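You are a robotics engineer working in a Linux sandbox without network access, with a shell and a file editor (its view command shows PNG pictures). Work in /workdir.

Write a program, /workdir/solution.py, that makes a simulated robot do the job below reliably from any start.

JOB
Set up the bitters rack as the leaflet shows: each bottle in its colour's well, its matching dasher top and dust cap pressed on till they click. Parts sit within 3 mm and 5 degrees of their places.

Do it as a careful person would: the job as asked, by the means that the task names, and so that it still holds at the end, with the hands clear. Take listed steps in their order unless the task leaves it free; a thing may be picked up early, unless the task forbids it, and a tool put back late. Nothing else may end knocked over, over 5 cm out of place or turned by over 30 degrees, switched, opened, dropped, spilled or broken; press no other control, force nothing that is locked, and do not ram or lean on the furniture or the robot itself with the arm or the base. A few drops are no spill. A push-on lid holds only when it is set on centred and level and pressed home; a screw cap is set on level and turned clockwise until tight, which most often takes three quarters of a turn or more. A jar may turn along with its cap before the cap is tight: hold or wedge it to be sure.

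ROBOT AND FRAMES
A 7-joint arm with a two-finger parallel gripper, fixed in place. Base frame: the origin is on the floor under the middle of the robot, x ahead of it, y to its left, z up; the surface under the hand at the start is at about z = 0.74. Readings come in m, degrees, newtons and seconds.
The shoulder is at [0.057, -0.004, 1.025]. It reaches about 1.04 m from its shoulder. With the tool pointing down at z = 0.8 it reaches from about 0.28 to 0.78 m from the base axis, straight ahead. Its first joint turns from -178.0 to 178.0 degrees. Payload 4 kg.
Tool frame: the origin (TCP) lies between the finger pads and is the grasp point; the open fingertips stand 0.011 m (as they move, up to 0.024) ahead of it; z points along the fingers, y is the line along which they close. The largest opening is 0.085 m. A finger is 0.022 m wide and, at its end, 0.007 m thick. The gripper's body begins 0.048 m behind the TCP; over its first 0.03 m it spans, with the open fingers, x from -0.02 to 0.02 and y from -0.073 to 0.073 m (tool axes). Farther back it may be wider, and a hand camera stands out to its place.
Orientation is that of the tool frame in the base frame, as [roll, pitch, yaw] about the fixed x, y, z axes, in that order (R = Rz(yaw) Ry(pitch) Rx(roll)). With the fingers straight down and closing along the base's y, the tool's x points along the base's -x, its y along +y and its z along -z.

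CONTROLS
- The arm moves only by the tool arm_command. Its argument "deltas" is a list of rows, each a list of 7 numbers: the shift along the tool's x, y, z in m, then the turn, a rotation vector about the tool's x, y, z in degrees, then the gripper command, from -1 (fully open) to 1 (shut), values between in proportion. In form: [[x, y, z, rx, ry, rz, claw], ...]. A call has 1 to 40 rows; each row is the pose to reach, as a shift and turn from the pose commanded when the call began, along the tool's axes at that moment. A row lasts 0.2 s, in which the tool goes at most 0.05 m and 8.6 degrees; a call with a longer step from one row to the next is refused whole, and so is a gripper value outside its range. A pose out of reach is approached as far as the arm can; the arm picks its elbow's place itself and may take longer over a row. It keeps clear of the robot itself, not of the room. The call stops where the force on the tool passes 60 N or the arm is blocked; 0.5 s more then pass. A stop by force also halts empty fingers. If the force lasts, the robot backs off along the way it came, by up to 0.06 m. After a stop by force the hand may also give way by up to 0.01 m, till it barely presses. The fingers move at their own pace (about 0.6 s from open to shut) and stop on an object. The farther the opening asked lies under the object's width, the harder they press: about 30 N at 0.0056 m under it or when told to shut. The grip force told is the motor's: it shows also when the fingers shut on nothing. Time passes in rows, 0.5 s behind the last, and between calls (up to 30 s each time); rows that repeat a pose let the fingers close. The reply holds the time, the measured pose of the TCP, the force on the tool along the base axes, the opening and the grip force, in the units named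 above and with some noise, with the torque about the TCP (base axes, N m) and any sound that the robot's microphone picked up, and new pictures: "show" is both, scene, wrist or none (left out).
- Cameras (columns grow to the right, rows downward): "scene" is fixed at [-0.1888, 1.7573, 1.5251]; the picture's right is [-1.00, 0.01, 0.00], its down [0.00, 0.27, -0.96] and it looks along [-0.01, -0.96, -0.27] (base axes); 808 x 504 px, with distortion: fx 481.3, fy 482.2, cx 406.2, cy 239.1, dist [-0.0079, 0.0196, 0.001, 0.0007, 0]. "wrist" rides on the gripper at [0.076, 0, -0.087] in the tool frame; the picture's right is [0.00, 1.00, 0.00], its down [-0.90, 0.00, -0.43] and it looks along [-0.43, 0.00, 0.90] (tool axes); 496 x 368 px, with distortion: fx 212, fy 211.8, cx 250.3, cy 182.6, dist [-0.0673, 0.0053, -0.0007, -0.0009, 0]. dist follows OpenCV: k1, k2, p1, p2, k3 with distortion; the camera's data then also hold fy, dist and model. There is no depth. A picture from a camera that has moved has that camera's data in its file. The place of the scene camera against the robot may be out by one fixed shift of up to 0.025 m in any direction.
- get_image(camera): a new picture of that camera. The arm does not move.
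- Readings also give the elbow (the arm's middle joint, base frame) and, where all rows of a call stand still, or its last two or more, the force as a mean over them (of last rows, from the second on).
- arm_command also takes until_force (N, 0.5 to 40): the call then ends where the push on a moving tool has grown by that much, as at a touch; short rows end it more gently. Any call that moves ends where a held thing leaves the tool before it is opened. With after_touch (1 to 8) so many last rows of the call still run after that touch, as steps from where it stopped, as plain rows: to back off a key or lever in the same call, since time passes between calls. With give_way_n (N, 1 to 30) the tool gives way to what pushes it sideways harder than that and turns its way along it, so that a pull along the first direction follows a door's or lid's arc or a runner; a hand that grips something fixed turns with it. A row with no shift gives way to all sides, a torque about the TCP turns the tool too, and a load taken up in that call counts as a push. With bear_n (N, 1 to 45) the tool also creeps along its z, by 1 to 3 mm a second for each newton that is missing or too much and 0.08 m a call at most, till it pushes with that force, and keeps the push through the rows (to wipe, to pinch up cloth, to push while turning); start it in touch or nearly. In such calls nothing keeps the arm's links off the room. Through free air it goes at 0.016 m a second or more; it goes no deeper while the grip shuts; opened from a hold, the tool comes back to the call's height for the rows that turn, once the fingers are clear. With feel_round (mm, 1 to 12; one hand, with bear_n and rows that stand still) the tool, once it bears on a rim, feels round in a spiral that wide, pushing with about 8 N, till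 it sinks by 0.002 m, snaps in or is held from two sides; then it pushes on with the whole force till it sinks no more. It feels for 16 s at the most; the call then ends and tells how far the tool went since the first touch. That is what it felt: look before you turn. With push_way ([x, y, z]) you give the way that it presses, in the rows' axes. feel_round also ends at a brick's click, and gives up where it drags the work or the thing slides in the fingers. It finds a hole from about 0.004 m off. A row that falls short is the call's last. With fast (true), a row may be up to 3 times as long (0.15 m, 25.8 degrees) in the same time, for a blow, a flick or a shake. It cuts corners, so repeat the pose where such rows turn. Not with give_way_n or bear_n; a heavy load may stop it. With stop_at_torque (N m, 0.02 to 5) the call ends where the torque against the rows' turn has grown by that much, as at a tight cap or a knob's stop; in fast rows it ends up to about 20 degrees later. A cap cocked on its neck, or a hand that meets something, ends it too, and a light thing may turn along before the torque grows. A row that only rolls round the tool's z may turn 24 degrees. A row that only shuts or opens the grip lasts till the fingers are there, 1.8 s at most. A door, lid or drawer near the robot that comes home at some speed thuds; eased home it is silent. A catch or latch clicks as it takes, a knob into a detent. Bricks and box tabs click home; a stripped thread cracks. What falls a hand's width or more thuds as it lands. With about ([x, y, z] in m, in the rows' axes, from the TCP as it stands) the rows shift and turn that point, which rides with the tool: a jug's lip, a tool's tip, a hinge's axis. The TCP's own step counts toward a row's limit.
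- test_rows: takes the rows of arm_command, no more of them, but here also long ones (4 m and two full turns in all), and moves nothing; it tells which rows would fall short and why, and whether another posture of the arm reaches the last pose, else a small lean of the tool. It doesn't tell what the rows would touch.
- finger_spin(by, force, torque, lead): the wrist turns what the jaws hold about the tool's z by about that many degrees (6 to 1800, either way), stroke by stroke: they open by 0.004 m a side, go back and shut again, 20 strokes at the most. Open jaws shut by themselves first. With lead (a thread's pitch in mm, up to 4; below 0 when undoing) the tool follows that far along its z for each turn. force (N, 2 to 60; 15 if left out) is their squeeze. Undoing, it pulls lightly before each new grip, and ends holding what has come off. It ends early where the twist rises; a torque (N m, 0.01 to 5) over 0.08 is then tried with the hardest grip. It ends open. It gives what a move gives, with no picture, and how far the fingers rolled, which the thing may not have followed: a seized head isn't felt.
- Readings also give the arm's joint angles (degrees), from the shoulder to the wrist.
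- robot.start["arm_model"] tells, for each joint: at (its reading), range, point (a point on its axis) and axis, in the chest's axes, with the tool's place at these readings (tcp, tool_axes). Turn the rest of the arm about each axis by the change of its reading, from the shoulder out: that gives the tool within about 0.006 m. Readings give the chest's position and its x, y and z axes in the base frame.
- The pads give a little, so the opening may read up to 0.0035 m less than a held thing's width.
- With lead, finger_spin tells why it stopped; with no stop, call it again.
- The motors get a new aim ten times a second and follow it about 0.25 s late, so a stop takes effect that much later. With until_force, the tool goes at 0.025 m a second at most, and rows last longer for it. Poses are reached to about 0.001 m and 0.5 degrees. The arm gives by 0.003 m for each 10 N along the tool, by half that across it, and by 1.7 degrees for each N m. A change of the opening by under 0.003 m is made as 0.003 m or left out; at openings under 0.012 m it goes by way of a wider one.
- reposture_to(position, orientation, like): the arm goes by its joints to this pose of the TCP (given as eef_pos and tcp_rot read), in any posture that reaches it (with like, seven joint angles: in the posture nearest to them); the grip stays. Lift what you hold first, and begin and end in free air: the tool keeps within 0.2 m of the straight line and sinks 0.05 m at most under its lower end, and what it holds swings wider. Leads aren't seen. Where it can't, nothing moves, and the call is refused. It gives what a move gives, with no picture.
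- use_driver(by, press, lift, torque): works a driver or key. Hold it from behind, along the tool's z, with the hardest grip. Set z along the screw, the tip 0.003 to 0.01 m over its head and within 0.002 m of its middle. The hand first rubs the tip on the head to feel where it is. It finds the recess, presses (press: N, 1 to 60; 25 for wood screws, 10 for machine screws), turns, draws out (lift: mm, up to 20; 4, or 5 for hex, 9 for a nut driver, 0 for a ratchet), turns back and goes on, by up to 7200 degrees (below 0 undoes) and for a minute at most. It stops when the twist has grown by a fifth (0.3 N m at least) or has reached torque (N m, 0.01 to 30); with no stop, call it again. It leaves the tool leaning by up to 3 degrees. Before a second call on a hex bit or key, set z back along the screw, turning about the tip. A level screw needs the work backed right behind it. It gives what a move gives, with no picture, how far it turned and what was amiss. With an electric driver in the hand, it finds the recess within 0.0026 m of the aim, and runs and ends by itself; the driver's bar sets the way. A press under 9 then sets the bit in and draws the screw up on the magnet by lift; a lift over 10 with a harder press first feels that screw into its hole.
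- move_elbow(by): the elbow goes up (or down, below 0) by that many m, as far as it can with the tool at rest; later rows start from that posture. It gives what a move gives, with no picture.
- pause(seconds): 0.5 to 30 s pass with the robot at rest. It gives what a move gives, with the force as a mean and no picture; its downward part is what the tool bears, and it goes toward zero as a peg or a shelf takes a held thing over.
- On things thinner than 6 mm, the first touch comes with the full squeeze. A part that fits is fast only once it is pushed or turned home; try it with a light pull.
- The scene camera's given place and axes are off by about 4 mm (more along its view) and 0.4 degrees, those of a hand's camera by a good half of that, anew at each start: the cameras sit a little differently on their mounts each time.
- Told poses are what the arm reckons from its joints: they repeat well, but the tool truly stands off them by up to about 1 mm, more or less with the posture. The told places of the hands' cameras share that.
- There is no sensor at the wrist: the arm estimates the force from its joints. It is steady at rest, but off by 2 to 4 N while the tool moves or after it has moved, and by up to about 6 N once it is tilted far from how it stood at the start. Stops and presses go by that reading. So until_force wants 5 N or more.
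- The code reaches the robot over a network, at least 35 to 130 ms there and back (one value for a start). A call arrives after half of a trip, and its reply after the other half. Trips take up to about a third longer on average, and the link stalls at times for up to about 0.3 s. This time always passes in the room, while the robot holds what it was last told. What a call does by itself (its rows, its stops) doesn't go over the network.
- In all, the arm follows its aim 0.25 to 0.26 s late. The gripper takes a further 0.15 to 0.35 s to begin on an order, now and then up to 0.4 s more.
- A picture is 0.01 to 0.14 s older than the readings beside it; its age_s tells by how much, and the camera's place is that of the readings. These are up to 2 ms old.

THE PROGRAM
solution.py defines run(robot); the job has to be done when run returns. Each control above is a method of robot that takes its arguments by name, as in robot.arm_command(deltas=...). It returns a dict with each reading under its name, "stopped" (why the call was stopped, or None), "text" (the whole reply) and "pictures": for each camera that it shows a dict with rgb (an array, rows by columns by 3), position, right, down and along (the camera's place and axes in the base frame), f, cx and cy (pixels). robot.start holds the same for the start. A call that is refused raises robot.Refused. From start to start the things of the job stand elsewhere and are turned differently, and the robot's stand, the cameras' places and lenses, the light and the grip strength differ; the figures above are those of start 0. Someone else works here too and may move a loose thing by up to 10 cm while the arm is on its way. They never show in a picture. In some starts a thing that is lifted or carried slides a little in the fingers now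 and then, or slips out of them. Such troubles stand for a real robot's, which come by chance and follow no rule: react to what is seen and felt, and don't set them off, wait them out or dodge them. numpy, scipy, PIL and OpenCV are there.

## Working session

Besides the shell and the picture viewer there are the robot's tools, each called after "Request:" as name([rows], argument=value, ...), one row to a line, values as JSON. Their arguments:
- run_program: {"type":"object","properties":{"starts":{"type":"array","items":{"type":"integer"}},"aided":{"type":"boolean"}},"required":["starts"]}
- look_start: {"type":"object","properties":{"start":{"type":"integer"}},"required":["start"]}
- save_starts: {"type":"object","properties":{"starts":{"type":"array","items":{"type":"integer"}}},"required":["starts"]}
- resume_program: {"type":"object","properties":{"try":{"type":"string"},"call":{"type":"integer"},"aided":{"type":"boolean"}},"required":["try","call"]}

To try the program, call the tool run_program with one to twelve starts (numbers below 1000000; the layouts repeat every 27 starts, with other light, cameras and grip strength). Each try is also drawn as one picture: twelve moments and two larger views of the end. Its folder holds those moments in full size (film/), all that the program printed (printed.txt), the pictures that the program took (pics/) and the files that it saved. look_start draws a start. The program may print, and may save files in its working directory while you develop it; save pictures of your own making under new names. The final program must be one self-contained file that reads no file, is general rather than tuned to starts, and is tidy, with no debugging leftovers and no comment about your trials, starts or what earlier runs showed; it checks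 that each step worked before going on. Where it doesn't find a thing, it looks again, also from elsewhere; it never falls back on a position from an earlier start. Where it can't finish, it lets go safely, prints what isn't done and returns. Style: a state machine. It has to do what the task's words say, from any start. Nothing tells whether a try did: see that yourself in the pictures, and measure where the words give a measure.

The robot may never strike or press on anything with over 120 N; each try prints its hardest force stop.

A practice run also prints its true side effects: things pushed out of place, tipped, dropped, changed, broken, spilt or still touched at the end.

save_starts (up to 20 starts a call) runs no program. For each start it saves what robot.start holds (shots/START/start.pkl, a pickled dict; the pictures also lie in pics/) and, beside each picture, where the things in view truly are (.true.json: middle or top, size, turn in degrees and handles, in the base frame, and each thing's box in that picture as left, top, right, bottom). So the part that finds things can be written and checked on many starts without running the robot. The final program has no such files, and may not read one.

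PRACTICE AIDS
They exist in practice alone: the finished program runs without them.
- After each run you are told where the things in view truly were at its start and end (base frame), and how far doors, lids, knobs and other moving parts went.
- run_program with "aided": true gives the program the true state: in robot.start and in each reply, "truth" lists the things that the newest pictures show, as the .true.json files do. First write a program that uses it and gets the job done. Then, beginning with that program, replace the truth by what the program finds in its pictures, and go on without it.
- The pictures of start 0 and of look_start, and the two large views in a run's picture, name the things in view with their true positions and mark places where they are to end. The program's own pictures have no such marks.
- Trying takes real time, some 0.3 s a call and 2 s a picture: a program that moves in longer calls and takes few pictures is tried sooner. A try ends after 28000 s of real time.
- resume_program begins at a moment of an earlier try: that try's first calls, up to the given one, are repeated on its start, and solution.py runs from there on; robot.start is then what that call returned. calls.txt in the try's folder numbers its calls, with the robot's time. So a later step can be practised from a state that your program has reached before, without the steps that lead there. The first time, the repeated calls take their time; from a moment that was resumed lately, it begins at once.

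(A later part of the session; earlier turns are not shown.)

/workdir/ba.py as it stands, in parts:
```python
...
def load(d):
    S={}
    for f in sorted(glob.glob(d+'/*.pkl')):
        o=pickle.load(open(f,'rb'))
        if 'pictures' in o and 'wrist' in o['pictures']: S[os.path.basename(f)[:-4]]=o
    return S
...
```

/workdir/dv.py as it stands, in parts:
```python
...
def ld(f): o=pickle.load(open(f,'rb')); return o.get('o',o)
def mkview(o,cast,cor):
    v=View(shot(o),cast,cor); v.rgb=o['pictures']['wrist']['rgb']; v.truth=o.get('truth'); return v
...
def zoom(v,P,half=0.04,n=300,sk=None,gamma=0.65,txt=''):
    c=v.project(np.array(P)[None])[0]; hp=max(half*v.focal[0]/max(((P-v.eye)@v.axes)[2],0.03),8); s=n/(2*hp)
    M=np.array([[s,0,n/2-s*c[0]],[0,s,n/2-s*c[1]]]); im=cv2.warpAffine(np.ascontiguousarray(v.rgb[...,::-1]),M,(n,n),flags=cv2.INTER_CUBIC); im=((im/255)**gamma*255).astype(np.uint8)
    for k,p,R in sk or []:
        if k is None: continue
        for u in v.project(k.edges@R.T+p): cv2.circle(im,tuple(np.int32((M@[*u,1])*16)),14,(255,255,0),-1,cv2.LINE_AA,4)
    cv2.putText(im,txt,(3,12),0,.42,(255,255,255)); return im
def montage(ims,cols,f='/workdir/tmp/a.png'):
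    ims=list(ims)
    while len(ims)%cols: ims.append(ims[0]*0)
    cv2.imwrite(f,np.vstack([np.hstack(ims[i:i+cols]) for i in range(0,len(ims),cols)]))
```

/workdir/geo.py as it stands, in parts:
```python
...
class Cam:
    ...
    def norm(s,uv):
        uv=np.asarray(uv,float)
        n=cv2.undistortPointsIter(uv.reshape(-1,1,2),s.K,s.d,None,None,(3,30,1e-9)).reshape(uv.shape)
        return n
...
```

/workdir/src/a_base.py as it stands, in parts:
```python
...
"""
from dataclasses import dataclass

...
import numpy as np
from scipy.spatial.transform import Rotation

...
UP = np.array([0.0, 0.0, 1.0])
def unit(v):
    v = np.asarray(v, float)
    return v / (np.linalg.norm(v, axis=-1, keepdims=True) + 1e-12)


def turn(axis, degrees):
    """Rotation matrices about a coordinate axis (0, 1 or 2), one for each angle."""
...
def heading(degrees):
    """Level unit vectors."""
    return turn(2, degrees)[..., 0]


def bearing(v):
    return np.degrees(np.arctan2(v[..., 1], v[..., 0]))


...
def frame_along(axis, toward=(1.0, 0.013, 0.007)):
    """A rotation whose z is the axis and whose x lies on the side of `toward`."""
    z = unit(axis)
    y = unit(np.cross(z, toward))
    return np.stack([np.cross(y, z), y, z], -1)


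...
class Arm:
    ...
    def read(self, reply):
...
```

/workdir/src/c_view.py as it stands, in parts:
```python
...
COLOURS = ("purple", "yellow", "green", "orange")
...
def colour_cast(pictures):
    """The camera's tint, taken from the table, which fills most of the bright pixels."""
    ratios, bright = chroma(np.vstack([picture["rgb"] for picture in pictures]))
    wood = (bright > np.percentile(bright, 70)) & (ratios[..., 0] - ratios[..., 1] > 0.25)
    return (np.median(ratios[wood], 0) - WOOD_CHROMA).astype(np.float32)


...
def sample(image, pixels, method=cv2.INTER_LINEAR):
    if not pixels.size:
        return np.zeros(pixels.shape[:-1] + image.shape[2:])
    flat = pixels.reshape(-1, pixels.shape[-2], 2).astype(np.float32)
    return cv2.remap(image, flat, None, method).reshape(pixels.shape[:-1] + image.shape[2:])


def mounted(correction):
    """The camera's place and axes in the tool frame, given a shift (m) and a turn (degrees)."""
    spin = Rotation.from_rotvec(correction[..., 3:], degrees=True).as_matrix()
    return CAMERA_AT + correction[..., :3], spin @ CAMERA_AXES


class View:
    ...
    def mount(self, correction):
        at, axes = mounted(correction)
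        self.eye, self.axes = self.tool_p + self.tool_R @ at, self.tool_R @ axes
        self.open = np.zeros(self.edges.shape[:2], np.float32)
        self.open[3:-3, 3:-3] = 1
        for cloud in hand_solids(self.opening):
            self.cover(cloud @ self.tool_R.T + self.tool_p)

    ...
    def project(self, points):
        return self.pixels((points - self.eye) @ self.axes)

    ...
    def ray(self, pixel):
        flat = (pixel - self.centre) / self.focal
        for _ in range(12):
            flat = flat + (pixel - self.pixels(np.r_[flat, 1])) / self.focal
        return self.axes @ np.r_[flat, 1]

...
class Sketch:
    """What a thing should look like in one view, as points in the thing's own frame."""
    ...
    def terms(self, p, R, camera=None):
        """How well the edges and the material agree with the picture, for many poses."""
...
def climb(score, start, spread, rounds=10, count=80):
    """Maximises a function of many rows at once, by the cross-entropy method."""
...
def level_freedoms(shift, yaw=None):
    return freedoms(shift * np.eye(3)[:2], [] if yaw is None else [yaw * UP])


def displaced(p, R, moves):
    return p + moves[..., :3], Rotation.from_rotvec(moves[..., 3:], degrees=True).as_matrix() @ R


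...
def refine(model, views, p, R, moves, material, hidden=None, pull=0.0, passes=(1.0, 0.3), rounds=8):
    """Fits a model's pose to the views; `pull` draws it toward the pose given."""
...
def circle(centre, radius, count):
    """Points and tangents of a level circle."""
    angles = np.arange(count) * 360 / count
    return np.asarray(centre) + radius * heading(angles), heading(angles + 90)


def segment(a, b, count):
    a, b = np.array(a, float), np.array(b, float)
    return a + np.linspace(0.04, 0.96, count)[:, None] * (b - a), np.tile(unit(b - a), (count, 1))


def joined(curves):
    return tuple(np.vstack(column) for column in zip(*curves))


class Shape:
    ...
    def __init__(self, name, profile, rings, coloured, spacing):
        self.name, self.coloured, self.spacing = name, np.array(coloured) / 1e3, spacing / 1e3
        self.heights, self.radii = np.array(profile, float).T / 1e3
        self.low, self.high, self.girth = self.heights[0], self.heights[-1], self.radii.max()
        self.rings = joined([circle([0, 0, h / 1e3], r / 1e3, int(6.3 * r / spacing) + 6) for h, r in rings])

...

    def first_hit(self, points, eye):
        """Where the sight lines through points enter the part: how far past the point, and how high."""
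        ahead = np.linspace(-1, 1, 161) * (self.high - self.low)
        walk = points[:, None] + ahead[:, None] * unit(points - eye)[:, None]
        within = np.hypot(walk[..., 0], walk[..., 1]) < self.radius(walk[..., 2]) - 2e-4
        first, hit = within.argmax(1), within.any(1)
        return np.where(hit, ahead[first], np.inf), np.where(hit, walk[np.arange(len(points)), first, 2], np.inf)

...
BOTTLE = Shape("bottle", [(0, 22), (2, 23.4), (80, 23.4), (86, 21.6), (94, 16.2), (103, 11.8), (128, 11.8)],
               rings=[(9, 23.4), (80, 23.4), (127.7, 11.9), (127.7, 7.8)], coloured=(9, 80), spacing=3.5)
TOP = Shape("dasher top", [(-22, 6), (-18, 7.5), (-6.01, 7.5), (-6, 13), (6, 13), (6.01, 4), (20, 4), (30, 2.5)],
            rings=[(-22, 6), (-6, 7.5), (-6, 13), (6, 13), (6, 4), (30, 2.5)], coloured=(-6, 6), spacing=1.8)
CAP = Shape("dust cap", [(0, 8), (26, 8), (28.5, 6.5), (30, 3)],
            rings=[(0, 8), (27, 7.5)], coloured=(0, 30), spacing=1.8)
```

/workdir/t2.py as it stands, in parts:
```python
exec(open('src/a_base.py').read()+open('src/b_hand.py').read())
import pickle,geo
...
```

View /workdir/tmp/a.png

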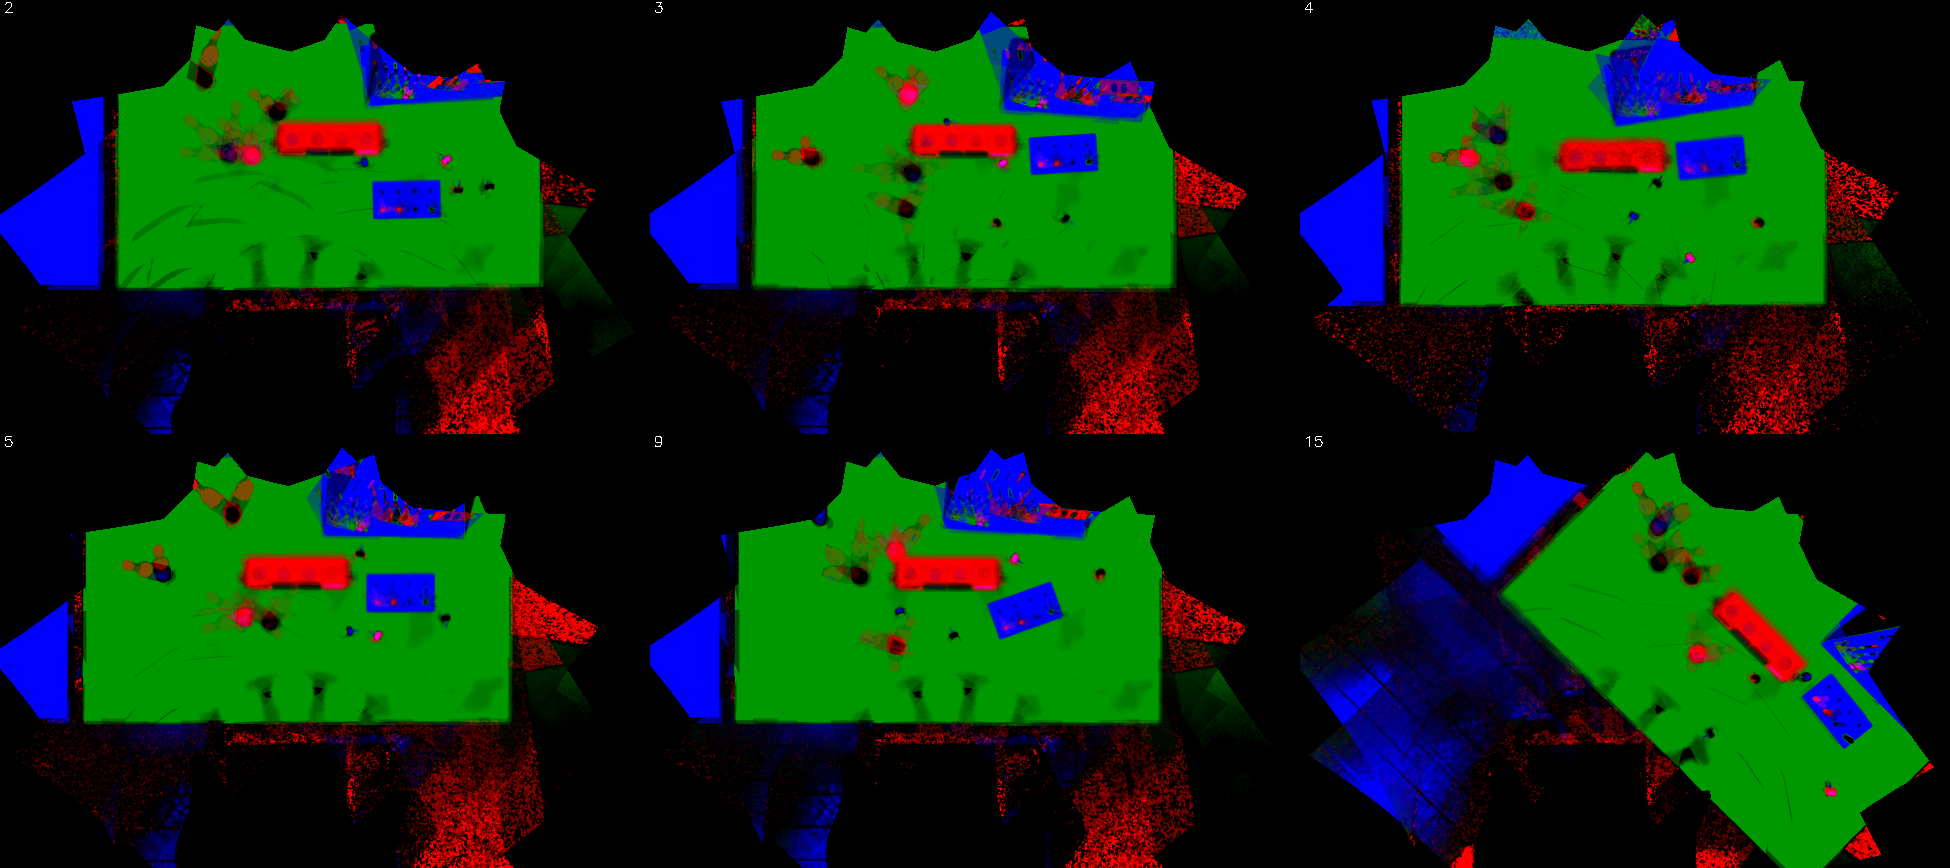

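```bash
cd /workdir && cat > src/d_world.py <<'EOF'

# ---------------------------------------------------------------------------- the table's things

TABLE_Z = 0.74


def box_distance(local, half):
    over = np.abs(local) - half
    return np.linalg.norm(np.maximum(over, 0), axis=-1) + np.minimum(over.max(-1), 0)


class Tray:
    """A box with a row of four round holes. Its frame lies on its top, with x toward its back."""

    def __init__(self, depth, length, height, material, pitch, hole_radius, hole_x):
        self.half = np.array([depth, length, height]) / 2
        self.height, self.material = height, material
        self.holes = np.array([[hole_x, k * pitch, 0] for k in (-1.5, -0.5, 0.5, 1.5)])
        corners = self.half * [[-1, -1, 0], [-1, 1, 0], [1, 1, 0], [1, -1, 0]]
        sides = [segment(a, b, int(np.linalg.norm(b - a) / 0.008))
                 for a, b in zip(corners, np.roll(corners, -1, 0))]
        self.border, along = joined(sides)
        self.outward = np.cross(UP, along)
        rings = [circle(hole, hole_radius, int(900 * hole_radius) + 6) for hole in self.holes]
        self.curves = joined(sides + rings)

    def sketch(self, view, p, R, material, hidden=None):
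        facing = np.sum(self.outward * ((view.eye - p) @ R - self.border), axis=1) > 0
        beside = self.border + 0.005 * self.outward - np.outer(facing, self.height * UP)
        probes = np.vstack([self.border - 0.005 * self.outward, beside])
        inside = np.arange(len(probes)) < len(beside)
        return sketch(view, p, R, *self.curves, material, probes, inside, hidden)

    def pattern(self, x, y):
        """Where its material and where the table show from above."""
        outside = np.maximum(np.abs(x) - self.half[0], np.abs(y) - self.half[1])
        return outside < 0, (outside > 0) & (outside < 0.025)

    def distance(self, local):
        return box_distance(local + self.half[2] * UP, self.half)


class Leaflet:
    """A board that leans back. Its frame lies in the middle of its lower edge."""
    height, material = 0.0, "white"
    half = np.array([0.0965, 0.21, 0.1325])
    rise = np.array([0.186, 0, 0.265])

    def __init__(self):
        ends = self.half * [[0, -1, 0], [0, 1, 0]]
        self.curves = joined([segment(*ends, 40)] + [segment(end, end + self.rise, 15) for end in ends])
        self.probes = np.vstack([segment(*ends, 40)[0] + shift for shift in (0.025 * self.rise, [-0.012, 0, 0])])

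    def sketch(self, view, p, R, material, hidden=None):
        return sketch(view, p, R, *self.curves, material, self.probes, np.arange(80) < 40, hidden)

    def pattern(self, x, y):
        along, end = np.abs(y) < self.half[1], np.abs(np.abs(y) - self.half[1] - 0.03) < 0.03
        return along & (x > 0) & (x < 0.04), (along & (x < 0) & (x > -0.03)) | (end & (np.abs(x) < 0.03))

    def distance(self, local):
        face = local @ unit(self.rise[::-1] * [-1, 0, 1]) - 0.004
        return np.maximum(box_distance(local - self.half * [1, 0, 1], self.half), face)


RACK = Tray(0.080, 0.305, 0.040, "brown", pitch=0.074, hole_radius=0.0247, hole_x=0.0)
BLOCK = Tray(0.110, 0.200, 0.022, "white", pitch=0.048, hole_radius=0.0084, hole_x=0.025)
LEAFLET = Leaflet()


class Mosaic:
    """The views laid together on a level plane."""
    cell = 0.005

    def __init__(self, views, z):
        x, y = np.meshgrid(np.arange(-0.4, 1.2, self.cell), np.arange(-1.1, 1.1, self.cell), indexing="ij")
        self.points = np.stack([x, y, np.full_like(x, z)], -1)
        self.views = [(view, view.project(self.points)) for view in views]
        self.count = sum(sample(view.open, pixels) for view, pixels in self.views) + 1e-3

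    def layer(self, material):
        total = sum(sample(view.maps[material] * view.open, pixels) for view, pixels in self.views)
        return np.float32(total / self.count)

    def match(self, model):
        """The pose at which a model's pattern fits best, with its back away from the robot."""
        own, wood = self.layer(model.material), self.layer("wood")
        span = np.arange(-56, 57) * self.cell
        offsets = np.stack(np.meshgrid(span, span, [0], indexing="ij"), -1)[:, :, 0]
        found = []
        for yaw in range(-180, 180, 5):
            local = offsets @ turn(2, yaw)
            inside, around = (np.float32(m / m.sum()) for m in model.pattern(local[..., 0], local[..., 1]))
            score = cv2.filter2D(own - wood, -1, inside) + cv2.filter2D(wood - own, -1, around)
            score[self.points @ heading(yaw) <= 0] = 0
            best = np.unravel_index(score.argmax(), score.shape)
            found.append((score[best], yaw, self.points[best]))
        score, yaw, p = max(found, key=lambda match: match[0])
        return score, p, turn(2, yaw)


def find_fixture(model, views):
    score, p, R = Mosaic(views, TABLE_Z + model.height).match(model)
    if score < 0.9:
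        return None
    return refine(model, views, p, R, level_freedoms(0.008, 2.0), model.material, passes=(1, 0.5, 0.2))


def calibrate(views, fixtures):
    """The shift and turn of the camera on its mount that make all views agree on the trays."""
    prior = np.repeat([0.002, 0.25], 3)
    moves = level_freedoms(0.002, 0.3)
    sketches = [[s for s in (model.sketch(view, fit.p, fit.R, model.material) for view in views) if s]
                for model, fit in fixtures]

    def score(x):
        at, axes = mounted(x[:, :6] * prior)
        total = -0.004 * np.sum(x[:, :6] ** 2, axis=1)
        for i, (_, fit) in enumerate(fixtures):
            pose = displaced(fit.p, fit.R, x[:, 6 + 3 * i:9 + 3 * i] @ moves)
            for s in sketches[i]:
                camera = s.view.tool_p + at @ s.view.tool_R.T, s.view.tool_R @ axes
                total = total + s.seen * s.terms(*pose, camera)[0]
        return total

    size = 6 + 3 * len(fixtures)
    return climb(score, np.zeros(size), np.ones(size), rounds=24, count=240)[:6] * prior
EOF
cat > t8.py <<'EOF'
from dv import *
CAL={}
for s in (7,2,3,4,5,6,9,10,15):
    S=[ld(f) for f in sorted(glob.glob(f'runs/009_start{s}/s*.pkl'))]; cast=colour_cast([o['pictures']['wrist'] for o in S]); V=[mkview(o,cast,np.zeros(6)) for o in S]
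    t=time.time(); F=[(m,find_fixture(m,V)) for m in (RACK,BLOCK,LEAFLET)]; t1=time.time()
    cor=calibrate(V,F[:2]); t2=time.time(); CAL[s]=cast,cor
    for v in V: v.mount(cor)
    G=[refine(m,V,f.p,f.R,level_freedoms(0.002,.5),m.material) if f else None for m,f in F]
    T={t['name']:t for o in S for t in o['truth']}
    print(s,'cor',(cor*[1e3,1e3,1e3,1,1,1]).round(2),'t',round(t1-t,1),round(t2-t1,1),'rack',G[0].p[:2],bearing(G[0].R[:,0]).round(2),[round(x,2) for x in(F[0][1].edges,G[0].edges,G[0].material)],'block err',((G[1].p-T['drying block']['centre'])[:2]*1e3).round(1),round(G[1].edges,2),
      'leaf', G[2] and 'leaflet' in T and (((G[2].p+0.0965*G[2].R[:,0]-T['leaflet']['centre'])@G[2].R)[:2]*1e3).round(0),G[2] and 'leaflet' in T and round(bearing(G[2].R[:,0])-90-T['leaflet']['yaw'],1))
print(COR7*[1e3,1e3,1e3,1,1,1]); pickle.dump(CAL,open('tmp/cal.pkl','wb'))
EOF
python t8.py
```

```text
7 cor [-0.29  1.38  0.51 -0.34 -0.12  0.  ] t 9.4 4.5 rack [ 0.631  -0.1399] -0.02 [np.float64(0.56), np.float64(0.63), np.float64(0.91)] block err [ 1.8 -0.2] 0.7 leaf [ 6. -5.] 0.4
2 cor [-3.07  0.5   0.84 -0.09  0.06 -0.22] t 9.5 4.9 rack [ 0.6802 -0.0875] 0.38 [np.float64(0.56), np.float64(0.65), np.float64(0.96)] block err [1.7 2.2] 0.72 leaf [ 6. -2.] 0.0
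3 cor [ 0.27 -0.1  -4.19 -0.08  0.16 -0.02] t 8.9 4.6 rack [ 0.6789 -0.0403] -0.04 [np.float64(0.5), np.float64(0.6), np.float64(0.92)] block err [-0.8 -0.6] 0.68 leaf [ 2. -2.] 0.7
4 cor [-0.31  1.07  3.6  -0.04 -0.05 -0.12] t 9.1 4.8 rack [ 0.6304 -0.0387] 0.14 [np.float64(0.52), np.float64(0.6), np.float64(0.9)] block err [1.4 1.2] 0.67 leaf [3. 2.] 0.3
5 cor [-1.33  1.01  1.69 -0.12 -0.21 -0.14] t 9.1 4.5 rack [0.6801 0.0102] -0.1 [np.float64(0.55), np.float64(0.6), np.float64(0.96)] block err [ 0.8 -0.1] 0.66 leaf [ 3. -4.] 0.0
6 cor [ 2.13  0.77 -6.02  0.14  0.12  0.04] t 8.8 4.7 rack [0.6791 0.0117] 0.11 [np.float64(0.44), np.float64(0.66), np.float64(0.94)] block err [-0.2  1.7] 0.73 leaf [4. 3.] 0.4
9 cor [-1.39  1.27  1.05  0.15  0.02  0.11] t 7.9 4.7 rack [0.6797 0.0089] -0.15 [np.float64(0.6), np.float64(0.61), np.float64(0.94)] block err [ 0.2 -0.5] 0.68 leaf [ 4. -2.] 0.5
10 cor [-1.24 -0.74  0.26 -0.3   0.13 -0.16] t 8.1 4.4 rack [ 0.6797 -0.0904] 0.04 [np.float64(0.54), np.float64(0.58), np.float64(0.95)] block err [0.4 0. ] 0.63 leaf [ 5. -4.] 0.4
15 cor [-0.85  0.92  1.32 -0.01 -0.08  0.03] t 7.5 2.5 rack [ 0.4904 -0.4729] -44.96 [np.float64(0.62), np.float64(0.63), np.float64(0.97)] block err [ 2.9 -0.5] 0.71 leaf False False
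[-1.1241  1.3268  2.1281 -0.3568 -0.139   0.0326]
```

```bash
cd /workdir && cat > t9.py <<'EOF'
from dv import *
CAL=pickle.load(open('tmp/cal.pkl','rb')); ims=[]
def padcurves(w,a=0.011,b=-0.011,t=0.007,tip=0.011,dy=0):
    y=w/2+dy; C=[]
    for s in(-1,1):
        C+=[segment([a,s*y,tip],[a,s*(y+t),tip],5),segment([a,s*y,tip],[b,s*y,tip],12),segment([b,s*y,tip],[b,s*y,tip-0.033],16),segment([a,s*(y+t),tip],[a,s*(y+t),tip-0.008],5),segment([a,s*y,tip],[a,s*y,tip-0.035],12)]
    return joined(C)
if __name__=='__main__':
  for s in (7,6,3):
    S=[ld(f) for f in sorted(glob.glob(f'runs/009_start{s}/s*.pkl'))]; v=mkview(S[0],*(CAL[s] if s!=7 else (CAST7,COR7))); v.rgb=np.percentile([o['pictures']['wrist']['rgb'] for o in S],75,axis=0).astype(np.uint8)
    class K: edges=padcurves(v.opening)[0]
    for sg in(-1,1): ims.append(zoom(v,v.tool_p+v.tool_R@[0,sg*0.047,-0.007],0.024,320,[(K,v.tool_p,v.tool_R)]))
  montage(ims,6)
EOF
python t9.py
```

```text
(no output)
```

View /workdir/tmp/a.png

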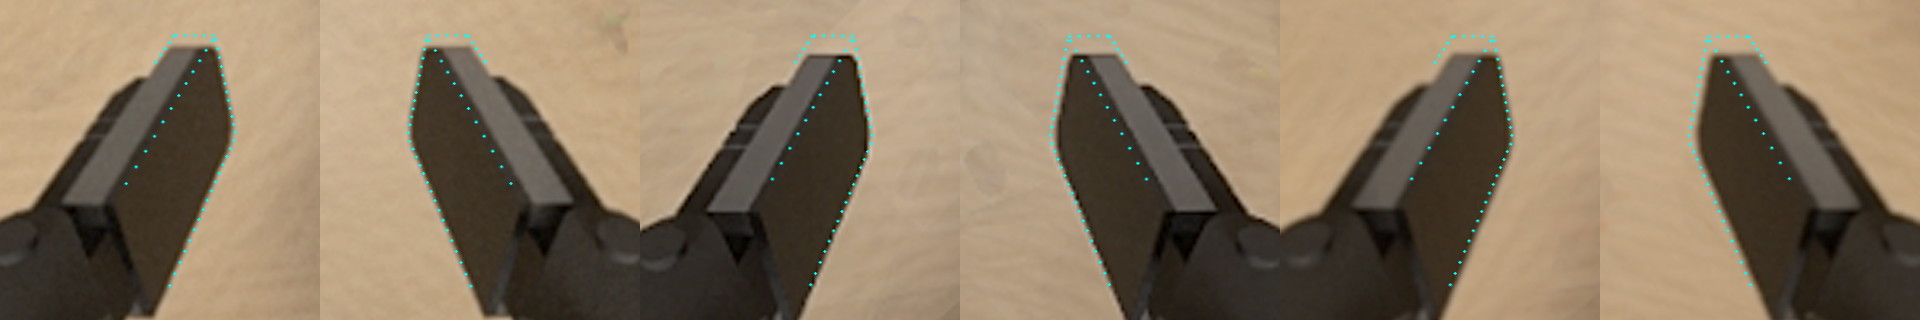

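```bash
cd /workdir && cat > t10.py <<'EOF'
from dv import *
CAL=pickle.load(open('tmp/cal.pkl','rb'))
def padcurves(w,a,b,t,tip,L,dy):
    y=w/2+dy; C=[]
    for s in(-1,1):
        C+=[segment([a,s*y,tip],[a,s*(y+t),tip],6),segment([a,s*y,tip],[b,s*y,tip],12),segment([b,s*y,tip],[b,s*y,tip-0.033],16),segment([a,s*(y+t),tip],[a,s*(y+t),tip-L],14),segment([a,s*y,tip],[a,s*y,tip-L],14),segment([a,s*y,tip-L],[a,s*(y+t),tip-L],8)]
    return joined(C)
D=[]
for s in CAL:
    S=[ld(f) for f in sorted(glob.glob(f'runs/009_start{s}/s*.pkl'))]; V=[mkview(o,*CAL[s]) for o in S]; v=V[0]; v.edges=np.mean([u.edges for u in V],0); v.opening=np.mean([u.opening for u in V]); D.append((s,v))
def sc(v,g,cor):
    E,T=padcurves(v.opening,*g); k=Sketch(v,np.float32(E),np.float32(T),np.ones(len(E))/len(E),'wood',np.float32(E[:1]),np.zeros(1),1)
    at,ax=mounted(cor); n=len(cor); return k.terms(np.zeros((n,3)),np.tile(np.eye(3),(n,1,1)),(at,ax))[0]
g=np.array([0.011,-0.011,0.0066,0.009,0.0375,0]); pr=np.repeat([0.002,0.25],3)
for it in range(4):
    C=[CAL[s][1]+pr*climb(lambda x:sc(v,g,CAL[s][1]+x*pr)-0.002*(x[:,:3]**2).sum(1)-0.01*(x[:,3:]**2).sum(1),np.zeros(6),np.ones(6),25,200) for s,v in D]
    d=np.array([c-CAL[s][1] for c,(s,v) in zip(C,D)]); m=d.mean(0)
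    print((g*1e3).round(2),np.mean([sc(v,g,c[None]) for c,(s,v) in zip(C,D)]).round(4),'mean d',(m*[1e3,1e3,1e3,1,1,1]).round(2))
    g[[0,1]]-=m[0]; g[3]-=m[2]; C=[c-m*[1,0,1,0,0,0] for c in C]
    g=g+0.0005*climb(lambda X:np.array([np.mean([sc(v,g+0.0005*x,c[None]) for c,(s,v) in zip(C,D)]) for x in X]),np.zeros(6),np.ones(6),8,36)
for c,dd,(s,v) in zip(C,d,D): print(s,(c*[1e3,1e3,1e3,1,1,1]).round(2),(dd*[1e3,1e3,1e3,1,1,1]).round(2),v.opening.round(5))
EOF
python t10.py
```

```text
[ 11.  -11.    6.6   9.   37.5   0. ] 0.5873 mean d [-0.6  -0.17 -0.49 -0.   -0.    0.01]
[ 12.72 -10.13   5.32   8.98  37.84   0.24] 0.6266 mean d [ 0.07 -0.29  0.07 -0.03 -0.01  0.01]
[ 13.15 -10.02   5.07   8.38  37.83   0.04] 0.6304 mean d [-0.02 -0.29 -0.02 -0.02  0.01  0.01]
[ 13.24 -10.03   5.04   8.27  37.76   0.  ] 0.6307 mean d [-0.01 -0.29  0.01 -0.02  0.01  0.01]
7 [-0.75  1.34  0.42 -0.36 -0.13  0.01] [-0.47 -0.04 -0.07 -0.01 -0.01  0.  ] 0.0852
2 [-3.47  1.03  0.42 -0.17  0.05 -0.17] [-0.42  0.53 -0.4  -0.08 -0.    0.05] 0.0853
3 [ 1.22 -0.82 -4.52 -0.05  0.2  -0.05] [ 0.94 -0.72 -0.31  0.03  0.04 -0.03] 0.0853
4 [-0.19  1.59  3.32 -0.1  -0.07 -0.09] [ 0.11  0.52 -0.27 -0.06 -0.02  0.03] 0.0853
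5 [-1.23  0.48  1.71 -0.14 -0.19 -0.13] [ 0.09 -0.53  0.03 -0.02  0.01  0.01] 0.0853
6 [ 2.93  0.45 -5.88  0.09  0.13  0.08] [ 0.79 -0.32  0.15 -0.05  0.01  0.04] 0.0852
9 [-1.19  0.39  1.06  0.17  0.03  0.08] [ 0.19 -0.88  0.02  0.02  0.01 -0.03] 0.0851
10 [-1.14 -1.89  0.38 -0.29  0.14 -0.16] [ 0.09 -1.14  0.13  0.    0.01 -0.01] 0.0852
15 [-2.25  0.89  2.16 -0.06 -0.07  0.06] [-1.41 -0.03  0.85 -0.05  0.01  0.03] 0.0851
```

```bash
cd /workdir && cat >> t10.py <<'EOF'
ims=[]
for c,(s,v) in list(zip(C,D))[:3]:
    S=[ld(f) for f in sorted(glob.glob(f'runs/009_start{s}/s*.pkl'))]; v.mount(c); v.rgb=np.percentile([o['pictures']['wrist']['rgb'] for o in S],75,axis=0).astype(np.uint8)
    class K: edges=padcurves(v.opening,*g)[0]
    for sg in(-1,1): ims.append(zoom(v,v.tool_p+v.tool_R@[0,sg*0.047,-0.007],0.024,320,[(K,v.tool_p,v.tool_R)]))
montage(ims,6)
EOF
sed -i 's/g=np.array(\[0.011,-0.011,0.0066,0.009,0.0375,0\])/g=np.array([0.0108,-0.0115,0.0058,0.0088,0.0375,0.0003])/' t10.py; python t10.py
```

```text
[ 10.8 -11.5   5.8   8.8  37.5   0.3] 0.6075 mean d [-1.19 -0.18 -0.45 -0.01 -0.    0.02]
[ 13.14 -10.12   5.14   8.49  37.79   0.07] 0.6305 mean d [ 0.06 -0.29  0.04 -0.02 -0.    0.01]
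[ 13.23 -10.09   5.07   8.27  37.76  -0.  ] 0.6308 mean d [-0.01 -0.29  0.   -0.02  0.    0.01]
[ 13.2  -10.12   5.07   8.32  37.76   0.01] 0.6308 mean d [-0.02 -0.29  0.03 -0.02  0.    0.01]
7 [-0.76  1.35  0.43 -0.35 -0.13  0.01] [-0.49 -0.03 -0.05 -0.01 -0.01  0.  ] 0.0852
2 [-3.47  1.04  0.43 -0.17  0.05 -0.16] [-0.42  0.53 -0.38 -0.08 -0.01  0.05] 0.0853
3 [ 1.21 -0.81 -4.51 -0.05  0.2  -0.04] [ 0.93 -0.71 -0.3   0.03  0.04 -0.03] 0.0853
4 [-0.17  1.58  3.29 -0.09 -0.06 -0.09] [ 0.11  0.51 -0.28 -0.05 -0.01  0.02] 0.0853
5 [-1.23  0.48  1.7  -0.14 -0.19 -0.13] [ 0.09 -0.53  0.04 -0.02  0.01  0.02] 0.0853
6 [ 2.93  0.45 -5.89  0.09  0.13  0.08] [ 0.79 -0.32  0.16 -0.05  0.01  0.04] 0.0852
9 [-1.2   0.4   1.06  0.17  0.02  0.08] [ 0.17 -0.87  0.03  0.02  0.   -0.02] 0.0851
10 [-1.15 -1.89  0.38 -0.29  0.14 -0.16] [ 0.07 -1.14  0.14  0.    0.   -0.01] 0.0852
15 [-2.25  0.89  2.16 -0.06 -0.07  0.06] [-1.42 -0.03  0.86 -0.05  0.01  0.03] 0.0851
```

View /workdir/tmp/a.png

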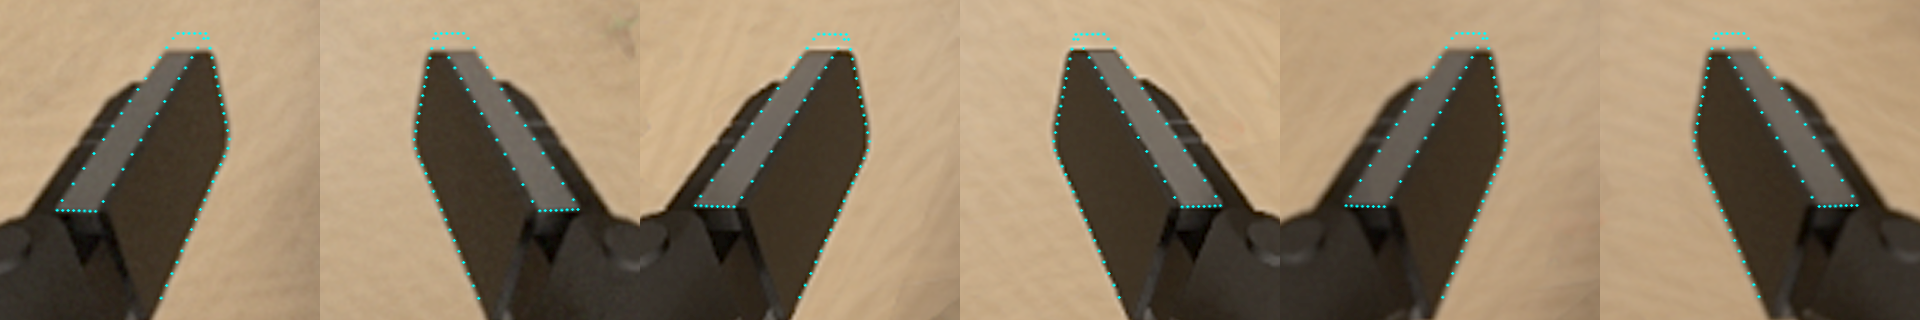

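```bash
cd /workdir && python - <<'EOF'
s=open('t10.py').read()
s=s.replace("def padcurves(w,a,b,t,tip,L,dy):","def padcurves(w,a,b,t,tip,L,dy,t0):").replace("segment([a,s*y,tip],[a,s*y,tip-L],14),segment([a,s*y,tip-L],[a,s*(y+t),tip-L],8)","segment([a,s*(y+t0),tip],[a,s*(y+t0),tip-L],14),segment([a,s*(y+t0),tip-L],[a,s*(y+t),tip-L],8)").replace("tip],6),","tip],10),")
s=s.replace("[0.0108,-0.0115,0.0058,0.0088,0.0375,0.0003]","[0.011,-0.011,0.007,0.008,0.0375,0.0,0.0017]").replace("np.zeros(6),np.ones(6),8,36","np.zeros(7),np.ones(7),10,48")
open('t10.py','w').write(s)
EOF
python t10.py
```

```text
[ 11.  -11.    7.    8.   37.5   0.    1.7] 0.6105 mean d [ 0.13 -0.24 -0.02 -0.04  0.02  0.04]
[ 9.92 -9.54  7.83  8.75 34.89 -0.15  2.7 ] 0.7381 mean d [ 0.18 -0.25  0.02 -0.03 -0.    0.02]
[ 9.78 -9.68  7.82  8.68 34.91 -0.18  2.78] 0.7385 mean d [ 0.02 -0.26 -0.04 -0.02  0.    0.02]
[ 9.71 -9.77  7.81  8.84 35.01 -0.13  2.78] 0.7386 mean d [ 0.   -0.25 -0.03 -0.02  0.01  0.02]
7 [-0.77  1.45  0.53 -0.37 -0.11  0.02] [-0.48  0.06 -0.   -0.03  0.01  0.02] 0.0852
2 [-3.61  1.11  0.45 -0.17  0.05 -0.15] [-0.54  0.6  -0.41 -0.08 -0.01  0.07] 0.0853
3 [ 1.26 -0.83 -4.7  -0.07  0.18 -0.02] [ 1.   -0.73 -0.54  0.01  0.01 -0.01] 0.0853
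4 [-0.16  1.63  3.48 -0.05 -0.05 -0.11] [ 0.15  0.56 -0.14 -0.01 -0.    0.  ] 0.0853
5 [-1.22  0.54  1.68 -0.14 -0.21 -0.11] [ 0.11 -0.47 -0.04 -0.03 -0.    0.03] 0.0853
6 [ 3.08  0.48 -6.14  0.1   0.12  0.08] [ 0.95 -0.29 -0.15 -0.04 -0.    0.04] 0.0852
9 [-1.21  0.41  1.12  0.18  0.03  0.08] [ 0.18 -0.85  0.05  0.03  0.01 -0.03] 0.0851
10 [-1.18 -1.96  0.43 -0.31  0.15 -0.15] [ 0.07 -1.22  0.14 -0.01  0.01  0.01] 0.0852
15 [-2.28  1.    2.22 -0.08 -0.07  0.09] [-1.43  0.08  0.87 -0.07  0.01  0.06] 0.0851
```

View /workdir/tmp/a.png

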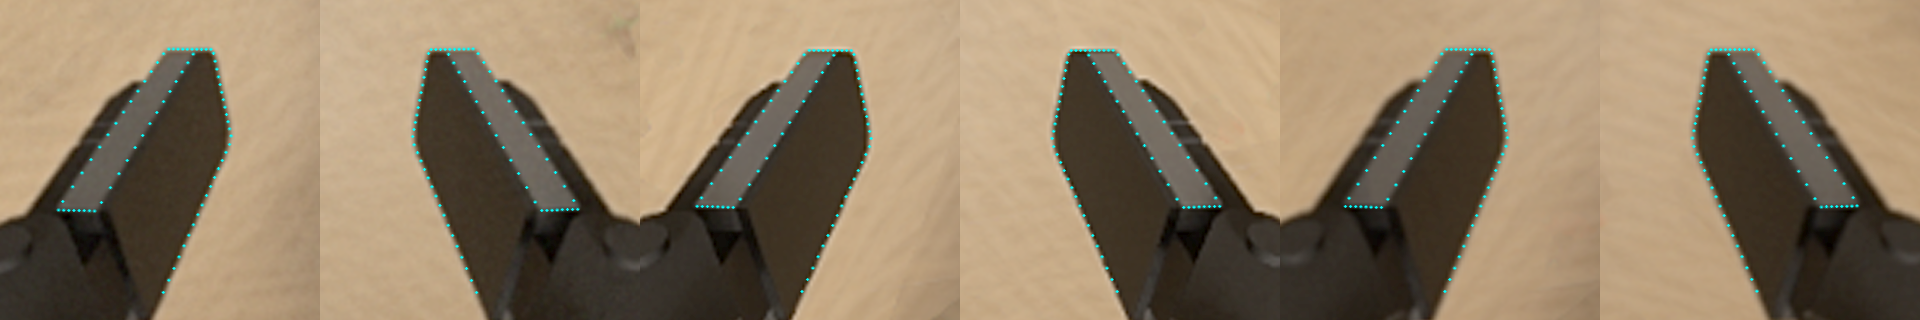

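```bash
cd /workdir && python - <<'EOF'
s=open('src/d_world.py').read()
a=s.index('def calibrate(')
s=s[:a]+'''def pad_sketch(views):
    """The edges of the open finger pads, which stand still in all views."""
    blend = copy.copy(views[0])
    blend.edges = np.mean([view.edges for view in views], axis=0)
    x, tip, rear = 0.00975, 0.0088, -0.0262
    curves = []
    for side in (-1, 1):
        face, seam, back = side * (blend.opening / 2 + np.array([-0.0001, 0.0027, 0.0077]))
        curves += [segment([x, face, tip], [x, back, tip], 10), segment([x, face, tip], [-x, face, tip], 12),
                   segment([-x, face, tip], [-x, face, rear], 16), segment([x, seam, tip], [x, seam, rear], 14),
                   segment([x, back, tip], [x, back, rear], 14), segment([x, seam, rear], [x, back, rear], 8)]
    edges, tangents = np.float32(joined(curves))
    return Sketch(blend, edges, tangents, np.full(len(edges), 1 / len(edges)), "wood", edges[:1], np.zeros(1), 1)


def calibrate(views, trays):
    """The shift and turn of the camera on its mount at which the pads and the trays fit all views."""
    scale = np.repeat([0.002, 0.25], 3)
    moves = level_freedoms(0.002, 0.3)
    pads = pad_sketch(views)
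    sketches = [[s for s in (model.sketch(view, fit.p, fit.R, model.material) for view in views) if s]
                for model, fit in trays]

    def pad_score(x):
        return pads.terms(np.zeros(3), np.eye(3), mounted(x * scale))[0]

    def score(x):
        at, axes = mounted(x[:, :6] * scale)
        total = 4 * pad_score(x[:, :6]) - 0.004 * np.sum(x[:, :6] ** 2, axis=1)
        for i, (_, fit) in enumerate(trays):
            pose = displaced(fit.p, fit.R, x[:, 6 + 3 * i:9 + 3 * i] @ moves)
            for s in sketches[i]:
                camera = s.view.tool_p + at @ s.view.tool_R.T, s.view.tool_R @ axes
                total += s.seen * s.terms(*pose, camera)[0]
        return total

    shift = climb(lambda x: pad_score(np.c_[x, 0 * x]), np.zeros(3), np.full(3, 1.5), count=3000)
    start = np.r_[shift, np.zeros(3 + 3 * len(trays))]
    spread = np.r_[0.25, 0.25, 0.25, np.ones(len(start) - 3)]
    return climb(score, start, spread, rounds=20, count=240)[:6] * scale


@dataclass(eq=False)
class Part:
    shape: Shape
    colour: str
    p: np.ndarray = None  # None while nobody knows where it is
    R: np.ndarray = None
    seated: bool = False
    fast: bool = False
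    tries: int = 0

    def __str__(self):
        return f"{self.colour} {self.shape.name}"

    @property
    def axis(self):
        return self.R[:, 2]

    @property
    def middle(self):
        return self.p + self.shape.coloured.mean() * self.axis


class World:
    """What is known to stand on the table."""

    def __init__(self):
        self.fixtures = {}
        self.wells = {}
        self.parts = {(shape, colour): Part(shape, colour) for shape in (BOTTLE, TOP, CAP) for colour in COLOURS}

    def solids(self, without=()):
        fixtures = [(model, fit.p, fit.R) for model, fit in self.fixtures.items() if model not in without]
        return fixtures + [(part.shape, part.p, part.R) for part in self.parts.values()
                           if part.p is not None and part not in without]

    def distance(self, points, without=(), within=0.06):
        """From each point to the nearest thing; the table itself does not count."""
        flat = points.reshape(-1, 3)
        nearest = np.full(len(flat), within)
        for model, p, R in self.solids(without):
            offset = flat - p
            near = np.einsum("ij,ij->i", offset, offset) < (model.extent + within) ** 2
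            nearest[near] = np.minimum(nearest[near], model.distance(offset[near] @ R))
        return nearest.reshape(points.shape[:-1])

    def shade(self, *without):
        """A test of which points other things hide from an eye."""
        def hidden(points, eye):
            steps = np.r_[0.004:0.05:0.006, 0.05:0.2:0.012]
            walk = points[:, None] + steps[:, None] * unit(eye - points)[:, None]
            return (self.distance(walk, without, within=0.005) < 0).any(1)
        return hidden

    def read_labels(self, views):
        """Gives each colour the well that has a label of that colour in front of it."""
        rack = self.fixtures[RACK]
        patch = np.array([[0, y, z] for y in np.linspace(-0.025, 0.025, 9) for z in (-0.012, -0.02, -0.028)])
        votes = np.zeros((4, 4))
        for side in (-1, 1):
            for i, hole in enumerate(RACK.holes):
                points = (patch + hole + [side * RACK.half[0], 0, 0]) @ rack.R.T + rack.p
                for view in views:
                    facing = max(0, side * unit(view.eye - points[0]) @ rack.R[:, 0])
                    votes[:, i] += [facing * sample(view.maps[colour] * view.open, view.project(points)).mean()
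                                    for colour in COLOURS]
        rows, wells = linear_sum_assignment(votes, maximize=True)
        if np.sort(votes[rows, wells])[1] > 0.15:
            self.wells = dict(zip(COLOURS, RACK.holes[wells] @ rack.R.T + rack.p))


def resting_poses(shape, world, ray_from, ray):
    """The ways in which a part could rest so that its colour lies on a ray: (pose, lying) pairs."""
    middle = shape.coloured.mean()

    def placed(z, R):
        return ray_from + ray * (z - ray_from[2]) / ray[2] - middle * R[:, 2], R

    standing = [placed(z + middle, np.eye(3)) for z in shape.stands_at]
    lying = [placed(TABLE_Z + z, frame_along(turn(2, yaw) @ turn(1, -rise)[:, 0]))
             for rise, z in shape.lies_at for yaw in range(0, 360, 20)]
    return standing, lying
'''
s=s.replace("""        self.height, self.material = height, material
""","""        self.height, self.material, self.extent = height, material, np.linalg.norm(self.half * [1, 1, 2])
""").replace('''height, material = 0.0, "white"''','''height, material, extent = 0.0, "white", 0.4''')
open('src/d_world.py','w').write(s)
s=open('src/a_base.py').read()
s=s.replace("from dataclasses","import copy\nfrom dataclasses").replace("from scipy.spatial","from scipy.optimize import linear_sum_assignment\nfrom scipy.spatial")
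open('src/a_base.py','w').write(s)
s=open('src/c_view.py').read()
s=s.replace('''    def first_hit(self''','''    def distance(self, local):
        """From points to the part, taken as a stack of cylinders."""
        r, h = np.hypot(local[..., :1], local[..., 1:2]), local[..., 2:]
        tall = np.diff(self.heights) > 1e-4
        low, high = self.heights[:-1][tall], self.heights[1:][tall]
        out, past = r - np.maximum(self.radii[:-1], self.radii[1:])[tall], np.maximum(low - h, h - high)
        return (np.hypot(np.maximum(out, 0), np.maximum(past, 0)) + np.minimum(np.maximum(out, past), 0)).min(-1)

    def first_hit(self''').replace("        self.rings = joined","        self.extent = np.hypot(self.heights, self.radii).max()\n        self.rings = joined")
open('src/c_view.py','w').write(s)
EOF
cat >> t8.py <<'EOF'
EOF
python - <<'EOF'
s=open('/workdir/t8.py').read()
s=s.replace("    T={t['name']:t","    W=World(); W.fixtures[RACK]=G[0]; W.read_labels(V); print([round(float((p-G[0].p)@G[0].R[:,1]),3) for p in W.wells.values()],end=' ')\n    T={t['name']:t").replace("[round(x,2) for x in","[round(float(x),2) for x in")
open('/workdir/t8.py','w').write(s)
EOF
python t8.py
```

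```text
[-0.111, -0.037, 0.037, 0.111] 7 cor [-0.71  1.46  0.41 -0.36 -0.09  0.02] t 6.0 3.1 rack [ 0.6308 -0.14  ] -0.04 [0.56, 0.63, 0.91] block err [ 1.5 -0.3] 0.7 leaf [ 6. -5.] 0.4
[-0.111, -0.037, 0.037, 0.111] 2 cor [-3.66  1.17  0.37 -0.17  0.12 -0.12] t 6.6 3.2 rack [ 0.6799 -0.0888] 0.28 [0.56, 0.65, 0.96] block err [0.9 1.3] 0.71 leaf [ 5. -3.] -0.0
[-0.111, -0.037, 0.037, 0.111] 3 cor [ 1.36 -0.96 -4.59 -0.1   0.12 -0.07] t 7.9 4.2 rack [ 0.6798 -0.0397] 0.03 [0.5, 0.6, 0.93] block err [ 0.3 -0.4] 0.68 leaf [ 3. -2.] 0.7
[-0.111, -0.037, 0.037, 0.111] 4 cor [-0.13  1.76  3.51 -0.07 -0.04 -0.05] t 7.6 4.8 rack [ 0.6305 -0.0394] 0.05 [0.52, 0.6, 0.9] block err [1.2 0.4] 0.67 leaf [3. 1.] 0.2
[-0.111, -0.037, 0.037, 0.111] 5 cor [-1.16  0.41  1.74 -0.13 -0.22 -0.18] t 8.5 4.2 rack [0.6802 0.0107] -0.06 [0.55, 0.6, 0.96] block err [1.1 0.2] 0.66 leaf [ 3. -4.] 0.0
[-0.111, -0.037, 0.037, 0.111] 6 cor [ 3.21  0.43 -6.16  0.09  0.08  0.05] t 7.4 4.8 rack [0.6799 0.0115] 0.1 [0.44, 0.66, 0.94] block err [0.4 1.3] 0.73 leaf [4. 3.] 0.4
[-0.111, -0.037, 0.037, 0.111] 9 cor [-1.12  0.33  1.06  0.17  0.02  0.02] t 7.3 4.1 rack [0.6799 0.01  ] -0.04 [0.6, 0.61, 0.94] block err [0.7 0.3] 0.68 leaf [ 4. -1.] 0.6
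[-0.111, -0.037, 0.037, 0.111] 10 cor [-1.05 -2.12  0.35 -0.33  0.12 -0.23] t 6.5 3.3 rack [ 0.68   -0.0895] 0.13 [0.54, 0.58, 0.95] block err [1.1 0.7] 0.63 leaf [ 5. -4.] 0.5
[-0.111, -0.037, 0.037, 0.111] 15 cor [-2.29  0.95  1.97 -0.13  0.02  0.11] t 6.1 2.3 rack [ 0.489 -0.473] -45.09 [0.62, 0.63, 0.97] block err [1.6 0.1] 0.71 leaf False False
[-1.1241  1.3268  2.1281 -0.3568 -0.139   0.0326]
```

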